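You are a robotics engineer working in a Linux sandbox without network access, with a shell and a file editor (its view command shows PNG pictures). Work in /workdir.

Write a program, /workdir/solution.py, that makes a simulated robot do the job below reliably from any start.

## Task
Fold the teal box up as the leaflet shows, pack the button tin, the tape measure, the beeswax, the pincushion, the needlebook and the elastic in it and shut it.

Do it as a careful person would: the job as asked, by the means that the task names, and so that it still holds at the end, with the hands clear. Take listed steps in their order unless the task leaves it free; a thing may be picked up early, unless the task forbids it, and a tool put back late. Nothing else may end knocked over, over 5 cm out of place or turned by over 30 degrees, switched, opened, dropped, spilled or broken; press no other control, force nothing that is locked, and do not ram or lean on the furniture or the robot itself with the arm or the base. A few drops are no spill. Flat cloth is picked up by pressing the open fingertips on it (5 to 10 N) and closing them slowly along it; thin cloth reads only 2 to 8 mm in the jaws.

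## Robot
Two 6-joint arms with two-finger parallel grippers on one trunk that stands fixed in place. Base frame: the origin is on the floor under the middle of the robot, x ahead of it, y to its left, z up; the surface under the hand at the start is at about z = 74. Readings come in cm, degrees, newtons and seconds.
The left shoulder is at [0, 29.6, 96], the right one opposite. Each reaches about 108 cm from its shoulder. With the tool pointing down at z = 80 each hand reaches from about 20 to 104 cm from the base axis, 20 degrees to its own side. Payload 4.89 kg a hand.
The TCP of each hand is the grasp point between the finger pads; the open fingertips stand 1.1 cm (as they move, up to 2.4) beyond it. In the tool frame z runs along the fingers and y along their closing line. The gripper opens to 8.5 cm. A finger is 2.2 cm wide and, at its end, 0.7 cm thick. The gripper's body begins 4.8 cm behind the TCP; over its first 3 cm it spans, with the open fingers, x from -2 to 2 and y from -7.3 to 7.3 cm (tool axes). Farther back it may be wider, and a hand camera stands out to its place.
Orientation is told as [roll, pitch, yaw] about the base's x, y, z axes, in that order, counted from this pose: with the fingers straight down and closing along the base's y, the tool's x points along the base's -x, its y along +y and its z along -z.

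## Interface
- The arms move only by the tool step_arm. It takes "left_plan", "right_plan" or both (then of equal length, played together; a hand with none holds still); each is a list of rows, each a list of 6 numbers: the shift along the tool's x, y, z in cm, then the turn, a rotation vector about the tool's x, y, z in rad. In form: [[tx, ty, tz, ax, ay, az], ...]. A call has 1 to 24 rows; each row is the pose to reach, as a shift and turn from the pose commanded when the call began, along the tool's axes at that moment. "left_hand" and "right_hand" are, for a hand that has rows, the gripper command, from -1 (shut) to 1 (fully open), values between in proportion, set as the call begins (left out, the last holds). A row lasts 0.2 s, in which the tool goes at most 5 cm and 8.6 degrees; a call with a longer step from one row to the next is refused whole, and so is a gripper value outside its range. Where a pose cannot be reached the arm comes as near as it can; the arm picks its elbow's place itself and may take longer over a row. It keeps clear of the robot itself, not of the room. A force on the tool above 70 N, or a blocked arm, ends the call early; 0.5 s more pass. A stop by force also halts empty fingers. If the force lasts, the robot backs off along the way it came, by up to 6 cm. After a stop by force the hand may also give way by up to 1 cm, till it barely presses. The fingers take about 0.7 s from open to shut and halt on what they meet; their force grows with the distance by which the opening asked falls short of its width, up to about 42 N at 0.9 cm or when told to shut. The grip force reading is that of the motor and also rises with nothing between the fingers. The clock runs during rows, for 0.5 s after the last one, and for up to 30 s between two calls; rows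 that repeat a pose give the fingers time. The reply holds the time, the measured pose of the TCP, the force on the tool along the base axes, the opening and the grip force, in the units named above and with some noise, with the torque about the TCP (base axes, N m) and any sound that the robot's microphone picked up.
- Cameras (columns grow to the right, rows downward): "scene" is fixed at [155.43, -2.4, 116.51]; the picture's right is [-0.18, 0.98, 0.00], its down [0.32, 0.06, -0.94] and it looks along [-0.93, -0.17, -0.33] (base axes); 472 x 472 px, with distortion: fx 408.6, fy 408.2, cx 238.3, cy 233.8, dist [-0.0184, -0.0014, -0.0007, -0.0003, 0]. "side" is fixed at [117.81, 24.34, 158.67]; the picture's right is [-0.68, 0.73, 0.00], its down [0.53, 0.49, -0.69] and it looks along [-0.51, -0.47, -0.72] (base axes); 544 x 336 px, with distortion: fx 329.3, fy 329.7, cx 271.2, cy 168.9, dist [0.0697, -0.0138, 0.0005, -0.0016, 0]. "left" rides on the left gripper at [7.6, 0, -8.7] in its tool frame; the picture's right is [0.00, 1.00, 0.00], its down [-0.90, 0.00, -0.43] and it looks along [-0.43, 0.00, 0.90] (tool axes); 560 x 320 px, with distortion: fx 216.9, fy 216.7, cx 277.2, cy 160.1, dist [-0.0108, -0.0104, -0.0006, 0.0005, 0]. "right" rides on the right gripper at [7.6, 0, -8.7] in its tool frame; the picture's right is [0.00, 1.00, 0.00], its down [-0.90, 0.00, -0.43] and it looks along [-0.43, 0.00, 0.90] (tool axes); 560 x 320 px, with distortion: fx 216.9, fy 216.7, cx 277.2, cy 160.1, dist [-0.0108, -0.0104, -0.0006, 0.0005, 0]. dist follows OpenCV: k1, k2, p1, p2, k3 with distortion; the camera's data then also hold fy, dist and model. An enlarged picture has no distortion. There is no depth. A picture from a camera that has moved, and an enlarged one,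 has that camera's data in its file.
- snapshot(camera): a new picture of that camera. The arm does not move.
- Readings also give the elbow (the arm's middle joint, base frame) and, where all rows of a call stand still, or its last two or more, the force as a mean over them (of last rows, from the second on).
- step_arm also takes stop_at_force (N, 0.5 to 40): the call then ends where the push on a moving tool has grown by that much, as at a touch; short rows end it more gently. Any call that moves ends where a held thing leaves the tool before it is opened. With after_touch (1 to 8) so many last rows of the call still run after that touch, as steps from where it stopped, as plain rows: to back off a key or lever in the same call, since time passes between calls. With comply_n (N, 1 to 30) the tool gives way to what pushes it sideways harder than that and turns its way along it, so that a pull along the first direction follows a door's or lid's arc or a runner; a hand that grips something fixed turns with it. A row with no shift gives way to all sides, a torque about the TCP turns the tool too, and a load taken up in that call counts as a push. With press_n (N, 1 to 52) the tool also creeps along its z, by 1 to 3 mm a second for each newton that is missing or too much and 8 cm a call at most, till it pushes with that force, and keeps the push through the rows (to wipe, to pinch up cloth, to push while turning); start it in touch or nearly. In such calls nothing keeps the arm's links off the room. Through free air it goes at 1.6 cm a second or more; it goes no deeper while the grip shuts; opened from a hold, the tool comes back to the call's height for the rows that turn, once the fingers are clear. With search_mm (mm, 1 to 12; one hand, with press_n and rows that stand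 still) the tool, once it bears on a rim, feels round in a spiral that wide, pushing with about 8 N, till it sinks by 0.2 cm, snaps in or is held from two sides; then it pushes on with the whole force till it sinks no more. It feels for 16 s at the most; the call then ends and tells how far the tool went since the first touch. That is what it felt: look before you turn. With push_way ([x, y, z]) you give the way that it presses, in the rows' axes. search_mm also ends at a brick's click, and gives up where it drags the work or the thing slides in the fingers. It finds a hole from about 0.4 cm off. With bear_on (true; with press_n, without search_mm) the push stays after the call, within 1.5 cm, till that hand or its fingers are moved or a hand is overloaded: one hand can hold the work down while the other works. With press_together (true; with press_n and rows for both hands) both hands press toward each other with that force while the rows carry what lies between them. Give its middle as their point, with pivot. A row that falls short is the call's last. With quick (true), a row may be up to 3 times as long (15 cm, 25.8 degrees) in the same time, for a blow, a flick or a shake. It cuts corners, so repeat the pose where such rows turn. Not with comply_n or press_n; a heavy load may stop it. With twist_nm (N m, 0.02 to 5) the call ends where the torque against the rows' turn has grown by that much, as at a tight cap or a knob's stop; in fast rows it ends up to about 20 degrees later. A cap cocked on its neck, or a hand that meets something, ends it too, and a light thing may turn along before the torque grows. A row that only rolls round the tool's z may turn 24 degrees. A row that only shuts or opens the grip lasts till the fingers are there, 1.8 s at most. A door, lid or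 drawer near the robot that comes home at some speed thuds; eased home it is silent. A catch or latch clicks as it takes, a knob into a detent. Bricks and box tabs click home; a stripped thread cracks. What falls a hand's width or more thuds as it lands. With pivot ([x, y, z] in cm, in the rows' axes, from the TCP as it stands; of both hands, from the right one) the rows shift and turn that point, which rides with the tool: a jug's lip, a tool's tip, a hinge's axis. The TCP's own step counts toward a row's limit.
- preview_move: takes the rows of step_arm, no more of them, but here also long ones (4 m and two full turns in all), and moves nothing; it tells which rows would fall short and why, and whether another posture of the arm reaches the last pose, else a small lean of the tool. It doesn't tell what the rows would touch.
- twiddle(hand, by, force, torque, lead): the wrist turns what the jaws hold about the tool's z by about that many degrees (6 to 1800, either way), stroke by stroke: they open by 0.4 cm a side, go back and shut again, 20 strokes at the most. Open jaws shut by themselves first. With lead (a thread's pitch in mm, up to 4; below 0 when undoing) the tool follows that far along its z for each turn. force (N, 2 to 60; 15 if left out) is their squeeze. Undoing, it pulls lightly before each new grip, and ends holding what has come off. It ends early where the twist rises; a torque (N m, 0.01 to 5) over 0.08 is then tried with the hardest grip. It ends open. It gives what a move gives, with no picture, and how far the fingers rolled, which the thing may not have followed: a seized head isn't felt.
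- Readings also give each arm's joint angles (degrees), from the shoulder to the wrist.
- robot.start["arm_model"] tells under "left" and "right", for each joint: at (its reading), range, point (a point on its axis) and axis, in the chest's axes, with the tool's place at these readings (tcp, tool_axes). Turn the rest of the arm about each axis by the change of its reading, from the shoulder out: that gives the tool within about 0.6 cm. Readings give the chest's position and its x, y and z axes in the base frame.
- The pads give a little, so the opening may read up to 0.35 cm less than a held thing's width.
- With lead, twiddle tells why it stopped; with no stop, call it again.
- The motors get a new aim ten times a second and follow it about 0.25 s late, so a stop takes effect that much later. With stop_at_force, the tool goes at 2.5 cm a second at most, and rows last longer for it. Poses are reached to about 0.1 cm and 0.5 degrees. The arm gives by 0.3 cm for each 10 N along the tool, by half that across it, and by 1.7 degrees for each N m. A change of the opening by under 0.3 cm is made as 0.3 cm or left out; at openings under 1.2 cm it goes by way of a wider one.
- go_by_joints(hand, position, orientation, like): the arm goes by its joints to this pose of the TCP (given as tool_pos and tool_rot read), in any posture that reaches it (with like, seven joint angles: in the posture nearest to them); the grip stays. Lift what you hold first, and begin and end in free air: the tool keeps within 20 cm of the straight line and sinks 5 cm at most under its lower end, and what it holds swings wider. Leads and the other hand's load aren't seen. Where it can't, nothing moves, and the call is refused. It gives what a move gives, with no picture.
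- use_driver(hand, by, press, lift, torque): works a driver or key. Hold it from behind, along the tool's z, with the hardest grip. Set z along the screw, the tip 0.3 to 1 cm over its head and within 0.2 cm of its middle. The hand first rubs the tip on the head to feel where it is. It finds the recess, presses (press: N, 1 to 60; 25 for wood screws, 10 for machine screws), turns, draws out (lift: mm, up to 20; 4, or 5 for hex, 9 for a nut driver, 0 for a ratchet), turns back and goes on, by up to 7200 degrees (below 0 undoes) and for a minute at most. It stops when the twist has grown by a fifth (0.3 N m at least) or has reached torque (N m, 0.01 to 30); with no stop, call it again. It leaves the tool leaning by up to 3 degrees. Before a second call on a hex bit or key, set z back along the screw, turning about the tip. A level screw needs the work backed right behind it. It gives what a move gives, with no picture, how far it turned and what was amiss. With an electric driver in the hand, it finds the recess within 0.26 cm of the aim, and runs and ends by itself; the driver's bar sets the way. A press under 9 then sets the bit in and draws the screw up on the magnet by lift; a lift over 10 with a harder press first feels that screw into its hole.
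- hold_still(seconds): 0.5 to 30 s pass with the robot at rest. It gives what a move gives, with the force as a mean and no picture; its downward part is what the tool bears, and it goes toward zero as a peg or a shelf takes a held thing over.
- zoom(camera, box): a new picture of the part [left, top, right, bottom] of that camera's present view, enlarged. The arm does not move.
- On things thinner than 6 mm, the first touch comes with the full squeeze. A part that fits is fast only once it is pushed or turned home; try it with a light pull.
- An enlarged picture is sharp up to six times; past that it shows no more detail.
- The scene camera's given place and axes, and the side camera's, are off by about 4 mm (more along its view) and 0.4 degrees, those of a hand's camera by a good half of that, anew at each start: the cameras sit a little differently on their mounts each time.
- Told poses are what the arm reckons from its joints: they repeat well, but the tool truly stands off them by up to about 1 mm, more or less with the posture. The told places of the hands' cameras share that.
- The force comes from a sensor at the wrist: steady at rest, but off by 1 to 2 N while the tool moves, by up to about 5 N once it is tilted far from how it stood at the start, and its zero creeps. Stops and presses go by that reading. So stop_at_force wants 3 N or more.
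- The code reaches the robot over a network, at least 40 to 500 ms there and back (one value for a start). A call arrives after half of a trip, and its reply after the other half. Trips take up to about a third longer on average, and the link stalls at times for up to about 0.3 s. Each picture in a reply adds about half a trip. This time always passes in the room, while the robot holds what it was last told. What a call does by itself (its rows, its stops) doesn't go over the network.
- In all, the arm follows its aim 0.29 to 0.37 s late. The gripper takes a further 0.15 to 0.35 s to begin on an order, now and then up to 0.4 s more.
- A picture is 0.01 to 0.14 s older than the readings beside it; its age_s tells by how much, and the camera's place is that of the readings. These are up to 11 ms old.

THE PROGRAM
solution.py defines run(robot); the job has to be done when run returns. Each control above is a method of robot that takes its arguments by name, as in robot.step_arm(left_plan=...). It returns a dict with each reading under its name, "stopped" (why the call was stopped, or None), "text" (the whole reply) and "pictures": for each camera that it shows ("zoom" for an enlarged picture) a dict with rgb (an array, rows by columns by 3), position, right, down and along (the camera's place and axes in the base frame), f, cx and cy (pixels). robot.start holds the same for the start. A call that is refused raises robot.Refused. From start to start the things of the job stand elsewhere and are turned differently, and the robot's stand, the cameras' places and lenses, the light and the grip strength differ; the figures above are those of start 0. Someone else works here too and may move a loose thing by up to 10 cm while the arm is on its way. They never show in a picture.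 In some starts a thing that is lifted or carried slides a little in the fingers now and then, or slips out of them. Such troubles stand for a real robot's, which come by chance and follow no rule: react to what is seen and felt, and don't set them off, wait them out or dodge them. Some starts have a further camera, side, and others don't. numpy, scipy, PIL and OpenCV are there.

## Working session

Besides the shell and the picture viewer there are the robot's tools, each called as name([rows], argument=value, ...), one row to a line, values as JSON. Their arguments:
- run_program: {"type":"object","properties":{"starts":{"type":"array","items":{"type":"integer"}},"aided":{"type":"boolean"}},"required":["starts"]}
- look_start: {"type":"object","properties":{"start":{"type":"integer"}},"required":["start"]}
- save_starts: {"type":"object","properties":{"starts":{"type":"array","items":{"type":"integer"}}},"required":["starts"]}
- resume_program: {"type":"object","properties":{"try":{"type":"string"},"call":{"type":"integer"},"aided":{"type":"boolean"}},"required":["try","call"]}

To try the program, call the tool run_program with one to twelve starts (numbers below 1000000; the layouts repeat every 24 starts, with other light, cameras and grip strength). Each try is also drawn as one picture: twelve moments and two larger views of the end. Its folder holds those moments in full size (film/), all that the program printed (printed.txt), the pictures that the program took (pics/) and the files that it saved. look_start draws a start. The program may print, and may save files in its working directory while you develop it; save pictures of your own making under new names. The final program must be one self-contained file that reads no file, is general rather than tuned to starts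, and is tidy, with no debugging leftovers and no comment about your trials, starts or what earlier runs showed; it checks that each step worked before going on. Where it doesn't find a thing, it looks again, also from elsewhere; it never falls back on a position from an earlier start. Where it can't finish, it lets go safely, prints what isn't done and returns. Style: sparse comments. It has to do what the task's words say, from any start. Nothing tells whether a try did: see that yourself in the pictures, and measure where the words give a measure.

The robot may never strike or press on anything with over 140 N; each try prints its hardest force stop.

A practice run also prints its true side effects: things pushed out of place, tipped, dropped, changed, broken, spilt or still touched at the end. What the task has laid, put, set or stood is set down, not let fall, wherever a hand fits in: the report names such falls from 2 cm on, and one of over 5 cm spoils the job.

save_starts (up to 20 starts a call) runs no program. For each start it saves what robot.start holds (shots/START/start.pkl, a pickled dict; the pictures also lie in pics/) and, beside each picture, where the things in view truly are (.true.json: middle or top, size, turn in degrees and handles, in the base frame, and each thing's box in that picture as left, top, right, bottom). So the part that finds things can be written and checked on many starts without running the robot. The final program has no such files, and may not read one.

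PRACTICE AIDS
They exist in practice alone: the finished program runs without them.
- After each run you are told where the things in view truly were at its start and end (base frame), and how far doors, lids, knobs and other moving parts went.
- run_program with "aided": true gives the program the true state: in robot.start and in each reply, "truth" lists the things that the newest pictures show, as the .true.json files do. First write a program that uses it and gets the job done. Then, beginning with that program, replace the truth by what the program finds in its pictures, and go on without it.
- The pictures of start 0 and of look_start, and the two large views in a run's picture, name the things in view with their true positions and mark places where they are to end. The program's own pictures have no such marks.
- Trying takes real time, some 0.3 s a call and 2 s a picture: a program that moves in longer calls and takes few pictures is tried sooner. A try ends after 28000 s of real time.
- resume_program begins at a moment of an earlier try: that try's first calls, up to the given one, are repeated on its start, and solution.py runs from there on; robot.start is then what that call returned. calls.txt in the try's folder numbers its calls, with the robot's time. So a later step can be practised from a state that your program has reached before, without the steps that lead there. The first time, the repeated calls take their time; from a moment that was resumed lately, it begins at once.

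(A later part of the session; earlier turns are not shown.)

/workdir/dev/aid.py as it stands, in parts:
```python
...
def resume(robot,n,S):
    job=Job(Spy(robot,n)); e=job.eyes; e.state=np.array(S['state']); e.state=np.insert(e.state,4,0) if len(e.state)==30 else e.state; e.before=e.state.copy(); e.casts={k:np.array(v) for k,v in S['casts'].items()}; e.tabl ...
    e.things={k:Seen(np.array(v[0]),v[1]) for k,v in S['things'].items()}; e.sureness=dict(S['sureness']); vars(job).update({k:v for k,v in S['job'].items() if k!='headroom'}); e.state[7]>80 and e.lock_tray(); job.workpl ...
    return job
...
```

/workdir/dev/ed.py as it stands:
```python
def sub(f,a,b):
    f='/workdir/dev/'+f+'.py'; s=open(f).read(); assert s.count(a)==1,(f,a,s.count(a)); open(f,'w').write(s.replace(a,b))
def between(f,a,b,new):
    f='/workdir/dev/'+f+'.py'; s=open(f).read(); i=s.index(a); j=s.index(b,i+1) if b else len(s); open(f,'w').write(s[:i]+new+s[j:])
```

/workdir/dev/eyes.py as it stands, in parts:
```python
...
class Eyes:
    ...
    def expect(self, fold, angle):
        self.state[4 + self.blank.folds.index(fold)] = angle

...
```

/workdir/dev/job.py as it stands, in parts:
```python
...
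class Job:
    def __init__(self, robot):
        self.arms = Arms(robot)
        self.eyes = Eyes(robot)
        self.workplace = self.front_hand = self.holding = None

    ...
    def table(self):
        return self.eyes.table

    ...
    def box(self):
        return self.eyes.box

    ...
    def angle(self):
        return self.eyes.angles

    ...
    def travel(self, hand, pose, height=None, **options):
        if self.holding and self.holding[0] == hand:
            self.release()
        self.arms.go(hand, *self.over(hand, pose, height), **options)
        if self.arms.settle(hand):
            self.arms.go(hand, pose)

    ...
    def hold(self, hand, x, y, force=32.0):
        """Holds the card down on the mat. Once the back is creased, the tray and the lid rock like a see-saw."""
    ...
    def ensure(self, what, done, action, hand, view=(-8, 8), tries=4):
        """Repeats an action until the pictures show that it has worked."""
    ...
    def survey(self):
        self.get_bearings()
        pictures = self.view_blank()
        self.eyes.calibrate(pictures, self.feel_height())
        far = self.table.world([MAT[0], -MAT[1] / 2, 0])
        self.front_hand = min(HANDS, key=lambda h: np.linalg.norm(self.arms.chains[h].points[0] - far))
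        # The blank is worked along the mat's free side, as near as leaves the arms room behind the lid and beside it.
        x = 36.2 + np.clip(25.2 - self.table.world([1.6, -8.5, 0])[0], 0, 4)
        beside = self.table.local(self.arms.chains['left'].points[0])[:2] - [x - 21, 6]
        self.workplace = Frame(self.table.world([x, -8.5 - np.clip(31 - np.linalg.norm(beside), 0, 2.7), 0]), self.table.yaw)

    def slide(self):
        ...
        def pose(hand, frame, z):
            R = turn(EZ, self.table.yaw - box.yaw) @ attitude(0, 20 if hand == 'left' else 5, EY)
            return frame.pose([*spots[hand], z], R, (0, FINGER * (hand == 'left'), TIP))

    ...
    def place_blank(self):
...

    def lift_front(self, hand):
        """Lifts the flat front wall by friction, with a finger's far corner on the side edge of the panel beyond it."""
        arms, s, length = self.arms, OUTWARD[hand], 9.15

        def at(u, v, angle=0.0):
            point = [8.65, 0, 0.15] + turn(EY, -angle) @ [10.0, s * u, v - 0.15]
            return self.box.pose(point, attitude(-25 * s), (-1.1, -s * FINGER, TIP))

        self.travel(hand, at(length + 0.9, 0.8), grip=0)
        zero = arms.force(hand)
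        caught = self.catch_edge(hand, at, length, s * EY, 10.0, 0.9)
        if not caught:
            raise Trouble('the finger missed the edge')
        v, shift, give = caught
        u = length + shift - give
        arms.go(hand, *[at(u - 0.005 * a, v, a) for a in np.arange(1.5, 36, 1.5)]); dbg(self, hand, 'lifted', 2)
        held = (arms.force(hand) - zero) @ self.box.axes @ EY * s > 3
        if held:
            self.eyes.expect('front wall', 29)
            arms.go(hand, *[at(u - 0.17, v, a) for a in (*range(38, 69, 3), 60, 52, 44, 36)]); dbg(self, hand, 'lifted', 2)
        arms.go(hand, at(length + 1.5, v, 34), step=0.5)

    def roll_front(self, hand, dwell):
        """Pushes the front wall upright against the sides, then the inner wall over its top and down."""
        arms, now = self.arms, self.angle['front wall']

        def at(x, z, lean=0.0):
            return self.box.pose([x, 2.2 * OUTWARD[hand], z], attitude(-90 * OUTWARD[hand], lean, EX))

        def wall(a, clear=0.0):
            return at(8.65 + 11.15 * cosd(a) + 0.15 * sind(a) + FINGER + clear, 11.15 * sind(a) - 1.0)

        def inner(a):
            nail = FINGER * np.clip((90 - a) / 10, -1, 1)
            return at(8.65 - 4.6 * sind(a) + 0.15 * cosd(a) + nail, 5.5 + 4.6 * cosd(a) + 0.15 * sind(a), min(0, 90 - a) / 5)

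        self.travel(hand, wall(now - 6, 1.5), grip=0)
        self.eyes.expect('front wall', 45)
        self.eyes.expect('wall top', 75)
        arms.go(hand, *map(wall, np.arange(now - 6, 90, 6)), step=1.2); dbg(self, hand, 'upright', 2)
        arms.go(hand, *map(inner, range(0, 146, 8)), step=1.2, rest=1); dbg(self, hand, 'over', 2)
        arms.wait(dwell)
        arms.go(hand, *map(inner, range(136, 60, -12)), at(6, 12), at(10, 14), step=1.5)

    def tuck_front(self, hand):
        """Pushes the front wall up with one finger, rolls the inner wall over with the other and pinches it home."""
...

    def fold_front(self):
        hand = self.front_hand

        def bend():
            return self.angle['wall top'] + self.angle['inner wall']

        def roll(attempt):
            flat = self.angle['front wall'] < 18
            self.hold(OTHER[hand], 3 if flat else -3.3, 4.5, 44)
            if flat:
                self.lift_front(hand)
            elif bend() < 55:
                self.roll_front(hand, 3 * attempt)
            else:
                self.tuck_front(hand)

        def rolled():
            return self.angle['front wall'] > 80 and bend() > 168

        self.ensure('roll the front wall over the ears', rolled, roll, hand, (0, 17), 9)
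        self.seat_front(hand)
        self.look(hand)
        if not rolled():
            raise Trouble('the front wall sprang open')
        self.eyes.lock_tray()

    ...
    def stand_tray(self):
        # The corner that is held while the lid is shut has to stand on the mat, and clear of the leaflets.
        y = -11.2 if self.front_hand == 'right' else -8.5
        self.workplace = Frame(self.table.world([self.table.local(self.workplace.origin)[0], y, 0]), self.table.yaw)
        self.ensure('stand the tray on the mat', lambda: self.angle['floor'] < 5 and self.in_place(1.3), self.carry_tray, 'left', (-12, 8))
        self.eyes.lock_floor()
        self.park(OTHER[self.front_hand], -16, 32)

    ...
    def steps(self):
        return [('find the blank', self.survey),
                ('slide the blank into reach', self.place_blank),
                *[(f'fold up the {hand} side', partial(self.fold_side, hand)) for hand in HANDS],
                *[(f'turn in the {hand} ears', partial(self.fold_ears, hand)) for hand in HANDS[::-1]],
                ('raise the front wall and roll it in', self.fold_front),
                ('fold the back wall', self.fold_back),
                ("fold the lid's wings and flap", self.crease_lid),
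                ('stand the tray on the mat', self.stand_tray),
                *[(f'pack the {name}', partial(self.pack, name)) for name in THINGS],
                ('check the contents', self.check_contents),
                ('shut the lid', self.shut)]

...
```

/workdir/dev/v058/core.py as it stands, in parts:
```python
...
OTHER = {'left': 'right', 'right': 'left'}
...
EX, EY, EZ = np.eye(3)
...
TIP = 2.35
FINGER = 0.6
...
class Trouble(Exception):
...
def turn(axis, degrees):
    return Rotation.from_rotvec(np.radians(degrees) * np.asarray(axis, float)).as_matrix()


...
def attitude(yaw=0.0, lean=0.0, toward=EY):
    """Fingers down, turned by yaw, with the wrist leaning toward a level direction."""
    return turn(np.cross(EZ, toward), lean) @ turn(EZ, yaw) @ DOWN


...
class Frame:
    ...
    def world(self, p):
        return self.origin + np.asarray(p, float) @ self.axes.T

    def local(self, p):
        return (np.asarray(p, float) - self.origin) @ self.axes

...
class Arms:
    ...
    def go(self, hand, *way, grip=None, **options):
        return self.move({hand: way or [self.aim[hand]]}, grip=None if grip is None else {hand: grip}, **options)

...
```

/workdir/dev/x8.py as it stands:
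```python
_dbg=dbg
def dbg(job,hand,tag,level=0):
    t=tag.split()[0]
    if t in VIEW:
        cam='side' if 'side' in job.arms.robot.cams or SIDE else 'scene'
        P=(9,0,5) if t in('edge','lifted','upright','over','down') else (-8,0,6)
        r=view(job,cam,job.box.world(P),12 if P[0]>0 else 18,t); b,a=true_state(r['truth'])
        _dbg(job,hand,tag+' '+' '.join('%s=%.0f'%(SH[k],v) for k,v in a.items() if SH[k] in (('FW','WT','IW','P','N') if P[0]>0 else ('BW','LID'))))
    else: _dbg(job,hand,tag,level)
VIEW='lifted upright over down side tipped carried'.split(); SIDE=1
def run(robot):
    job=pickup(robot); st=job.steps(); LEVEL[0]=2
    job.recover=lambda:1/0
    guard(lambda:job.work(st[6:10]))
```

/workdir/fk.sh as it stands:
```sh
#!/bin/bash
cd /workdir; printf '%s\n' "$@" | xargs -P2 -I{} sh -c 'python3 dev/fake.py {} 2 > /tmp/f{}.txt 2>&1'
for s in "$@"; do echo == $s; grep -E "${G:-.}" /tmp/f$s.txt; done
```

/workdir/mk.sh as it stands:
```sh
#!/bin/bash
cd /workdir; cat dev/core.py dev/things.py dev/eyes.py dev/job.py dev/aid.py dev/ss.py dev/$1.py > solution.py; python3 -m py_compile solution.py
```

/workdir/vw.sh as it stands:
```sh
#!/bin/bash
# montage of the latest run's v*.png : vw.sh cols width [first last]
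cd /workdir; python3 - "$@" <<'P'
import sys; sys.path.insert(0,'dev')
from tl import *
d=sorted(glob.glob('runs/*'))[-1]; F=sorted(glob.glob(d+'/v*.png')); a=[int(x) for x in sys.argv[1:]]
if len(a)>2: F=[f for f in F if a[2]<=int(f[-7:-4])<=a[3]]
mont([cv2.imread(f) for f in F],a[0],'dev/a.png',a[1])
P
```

```bash
cd /workdir && cat runs/063*/log.txt | cut -c1-170 | head -70; ./vw.sh 4 470
```

```text
108 l hold [3.1 3.5 0.7] F [-2.  1. 43.] w 0.0 H0
112 r edge v -0.12 shift 0.02 [ 17.8 -10.2   0. ] F [ -1. -10.   4.] w 0.0 H45
115 r lifted P=87 N=86 FW=0 WT=1 IW=1 [16.2 -9.6  5.6] F [-0. -0. -0.] w 0.0 H46
118 t267  0.00 [39.5 -9.2] -1.0 P=87 PF=86 PB=89 N=85 NF=90 NB=93 
122 r edge v 0.02 shift -0.26 [17.9 -9.9  0. ] F [ -3. -11.   2.] w 0.0 H45
124 r lifted P=87 N=86 FW=2 WT=0 IW=1 [16.2 -9.3  5.8] F [-0. -0. -0.] w 0.0 H45
127 t284  0.00 [39.5 -9.2] -0.6  
130 r edge v 0.00 shift 0.13 [ 18.  -10.3   0. ] F [ -1. -12.   2.] w 0.0 H45
132 r lifted P=87 N=86 FW=4 WT=1 IW=1 [16.2 -9.6  5.7] F [-0. -0.  0.] w 0.0 H45
135 t302  0.01 [39.6 -9.1] -0.2  
138 r edge v -0.00 shift 0.20 [ 18.1 -10.4   0. ] F [  3. -15.   1.] w 0.0 H45
140 r lifted P=87 N=86 FW=3 WT=1 IW=-0 [16.3 -9.6  5.7] F [-0. -0.  0.] w 0.0 H45
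143 t320  0.00 [39.7 -9.1] 1.0  
146 r edge v 0.04 shift 0.22 [ 18.  -10.4   0. ] F [  1. -15.   1.] w 0.0 H44
148 r lifted P=87 N=86 FW=4 WT=1 IW=1 [16.2 -9.6  5.7] F [ 0. -0. -0.] w 0.0 H45
152 t339  0.01 [39.8 -9.1] 1.7  
155 r edge v 0.02 shift 0.20 [ 18.1 -10.4   0. ] F [  1. -14.   1.] w 0.0 H45
157 r lifted P=87 N=86 FW=3 WT=1 IW=1 [16.3 -9.7  5.7] F [-0. -1. -0.] w 0.0 H44
160 t356  0.01 [39.9 -9.1] 2.5  
164 r edge v 0.08 shift 0.11 [ 17.9 -10.3   0. ] F [  4. -15.   1.] w 0.0 H45
166 r lifted P=87 N=86 FW=3 WT=1 IW=1 [16.1 -9.6  5.7] F [-0. -1.  0.] w 0.0 H44
169 t376  0.01 [40.  -9.2] 3.5  
172 r edge v 0.04 shift 0.18 [ 17.9 -10.3   0.1] F [  1. -14.   2.] w 0.0 H44
174 r lifted P=87 N=86 FW=3 WT=1 IW=1 [16.1 -9.6  5.7] F [-0. -1. -0.] w 0.0 H44
178 t394  0.00 [40.1 -9.2] 4.4  
181 r edge v 0.08 shift 0.14 [ 18.  -10.3   0.1] F [  3. -15.   0.] w 0.0 H44
183 r lifted P=87 N=86 FW=3 WT=1 IW=1 [16.2 -9.6  5.7] F [-0. -1.  0.] w 0.0 H44
186 t411  0.00 [40.2 -9.3] 5.4  
Trying to raise the front wall and roll it in: could not roll the front wall over the ears
Traceback (most recent call last):
  File "solution.py", line 1563, in work
    step()
    ~~~~^^
  File "solution.py", line 1196, in fold_front
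    self.ensure('roll the front wall over the ears', rolled, roll, hand, (0, 17), 9)
    ~~~~~~~~~~~^^^^^^^^^^^^^^^^^^^^^^^^^^^^^^^^^^^^^^^^^^^^^^^^^^^^^^^^^^^^^^^^^^^^^
  File "solution.py", line 852, in ensure
    raise Trouble(f'could not {what}')
<run_path>.Trouble: could not roll the front wall over the ears

During handling of the above exception, another exception occurred:

Traceback (most recent call last):
  File "solution.py", line 1582, in guard
    try: f(); builtins.print('END')
         ~^^
  File "solution.py", line 1672, in <lambda>
    guard(lambda:job.work(st[6:10]))
                 ~~~~~~~~^^^^^^^^^^
  File "solution.py", line 1567, in work
    self.recover()
    ~~~~~~~~~~~~^^
  File "solution.py", line 1671, in <lambda>
    job.recover=lambda:1/0
                       ~^~
ZeroDivisionError: division by zero
```

```bash
cd /workdir
cat > /tmp/e5.py <<'E'
import sys; sys.path.insert(0,'dev')
from ed import *
between('job',"    def lift_front","    def roll_front",'''    def lift_front(self):
        """Hooks a leaning finger under the front panels where they overhang the table, and swings them up."""
        arms, hand = self.arms, 'left'

        def at(out, up, angle=0.0):
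            point = [8.65, 9.3, 0] + turn(EY, -angle) @ [7.4, 0, 0] + [0, out, up]
            return self.box.pose(point, attitude(0, 40, EY), (1.1, -FINGER, TIP - 1.4))

        self.travel(hand, at(1.8, 2.0), grip=0)
        if arms.go(hand, at(1.8, -0.3), at(0.1, -0.3), step=0.4, stop_at_force=8):
            raise Trouble('there is no room under the card')
        dbg(self, hand, 'under', 2)
        self.eyes.expect('front wall', 29)
        arms.go(hand, *[at(0, 0, a) for a in range(0, 69, 4)], step=1); dbg(self, hand, 'lifted', 2)
        arms.go(hand, *[at(0, 0, a) for a in (60, 50, 40, 30)], at(2.0, 0, 26), step=1)

''')
between('job',"    def fold_front","        def bend",'''    def raise_front(self):
        def lift(_):
            self.place_blank()
            self.hold('right', 0, 4.5)
            self.lift_front()

        self.work_at(-5.6)
        self.ensure('raise the front wall', lambda: self.angle['front wall'] > 18, lift, 'left', (0, 17))
        self.work_at(self.home[1])
        self.place_blank()

    def fold_front(self):
        hand = self.front_hand

''')
between('job',"        def roll(attempt):","        def rolled",'''        def roll(attempt):
            self.hold(OTHER[hand], -3.3, 4.5, 44)
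            if bend() < 55:
                self.roll_front(hand, 3 + 3 * attempt)
            else:
                self.tuck_front(hand)

''')
sub('job',"roll, hand, (0, 17), 9)","roll, hand, (0, 17), 6)")
sub('job','''                ('raise the front wall and roll it in', self.fold_front),
''','''                ('raise the front wall', self.raise_front),
                ('roll the inner wall in', self.fold_front),
''')
sub('job','''        self.workplace = Frame(self.table.world([x, -8.5 - np.clip(31 - np.linalg.norm(beside), 0, 2.7), 0]), self.table.yaw)
''','''        self.home = x, -8.5 - np.clip(31 - np.linalg.norm(beside), 0, 2.7)
        self.work_at(self.home[1])

    def work_at(self, y):
        self.workplace = Frame(self.table.world([self.home[0], y, 0]), self.table.yaw)
''')
sub('job','''        y = -11.2 if self.front_hand == 'right' else -8.5
        self.workplace = Frame(self.table.world([self.table.local(self.workplace.origin)[0], y, 0]), self.table.yaw)
''','''        self.work_at(-11.2 if self.front_hand == 'right' else -8.5)
''')
sub('job',"self.workplace = self.front_hand = self.holding = None","self.home = self.workplace = self.front_hand = self.holding = None")
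sub('aid',"job.workplace=Frame(S['wp'],e.table.yaw)","job.workplace=Frame(S['wp'],e.table.yaw); job.home=e.table.local(S['wp'])[0],-8.5 if job.front_hand=='right' else -11.2")
E
python3 /tmp/e5.py; sed -i "s/st\[6:10\]/st[6:11]/; s/VIEW='lifted/VIEW='under lifted/; s/in('edge',/in('edge','under',/" dev/x8.py;  G='front|back|tray|slide|Trying|Not done|NOREACH|TROUBLE|time|carry' ./fk.sh 6 17 8 1; ./mk.sh x8
```

```text
== 6
raise the front wall: there is no room under the card
raise the front wall: there is no room under the card
raise the front wall: there is no room under the card
raise the front wall: there is no room under the card
Trying to raise the front wall: could not raise the front wall
== 17
raise the front wall: there is no room under the card
raise the front wall: there is no room under the card
raise the front wall: there is no room under the card
raise the front wall: there is no room under the card
Trying to raise the front wall: could not raise the front wall
== 8
raise the front wall: there is no room under the card
raise the front wall: there is no room under the card
raise the front wall: there is no room under the card
raise the front wall: there is no room under the card
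Trying to raise the front wall: could not raise the front wall
== 1
raise the front wall: there is no room under the card
raise the front wall: there is no room under the card
raise the front wall: there is no room under the card
raise the front wall: there is no room under the card
Trying to raise the front wall: could not raise the front wall
```

```bash
cd /workdir; ls dev; ls runs | tail -12
```

```text
a.png
aid.py
b.png
body.pkl
col.py
core.py
dbg.py
e1.py
e2.py
e3.py
e4.py
ed.py
emb.py
eyes.py
f1.txt
f2.txt
f3.txt
f4.txt
fake.py
fake2.py
geo.py
job.py
job_057.py
k1.py
k10.py
k11.py
k2.py
k3.py
k4.py
k5.py
k6.py
k7.py
k8.py
k9.py
kin.py
l1.png
l2.png
lay.py
lay1.txt
lay2.py
lay2.txt
lib.py
m0.png
m1.png
mont.py
old
ops.py
room.py
solution_058.py
ss.py
t1.py
t10.py
t11.py
t12.py
t13.py
t2.py
t3.py
t4.py
t5.py
t6.py
t7.py
t8.py
t9.py
things.py
tl.py
v058
vl.py
x1.py
x2.py
x3.py
x4.py
x5.py
x6.py
x7.py
x8.py
x9.py
058_start2414
058_start2417
058_start2421
058_start2422
058_start2423
059_start14
059_start17
059_start6
060_start14
061_start14
062_start14
063_start14
```

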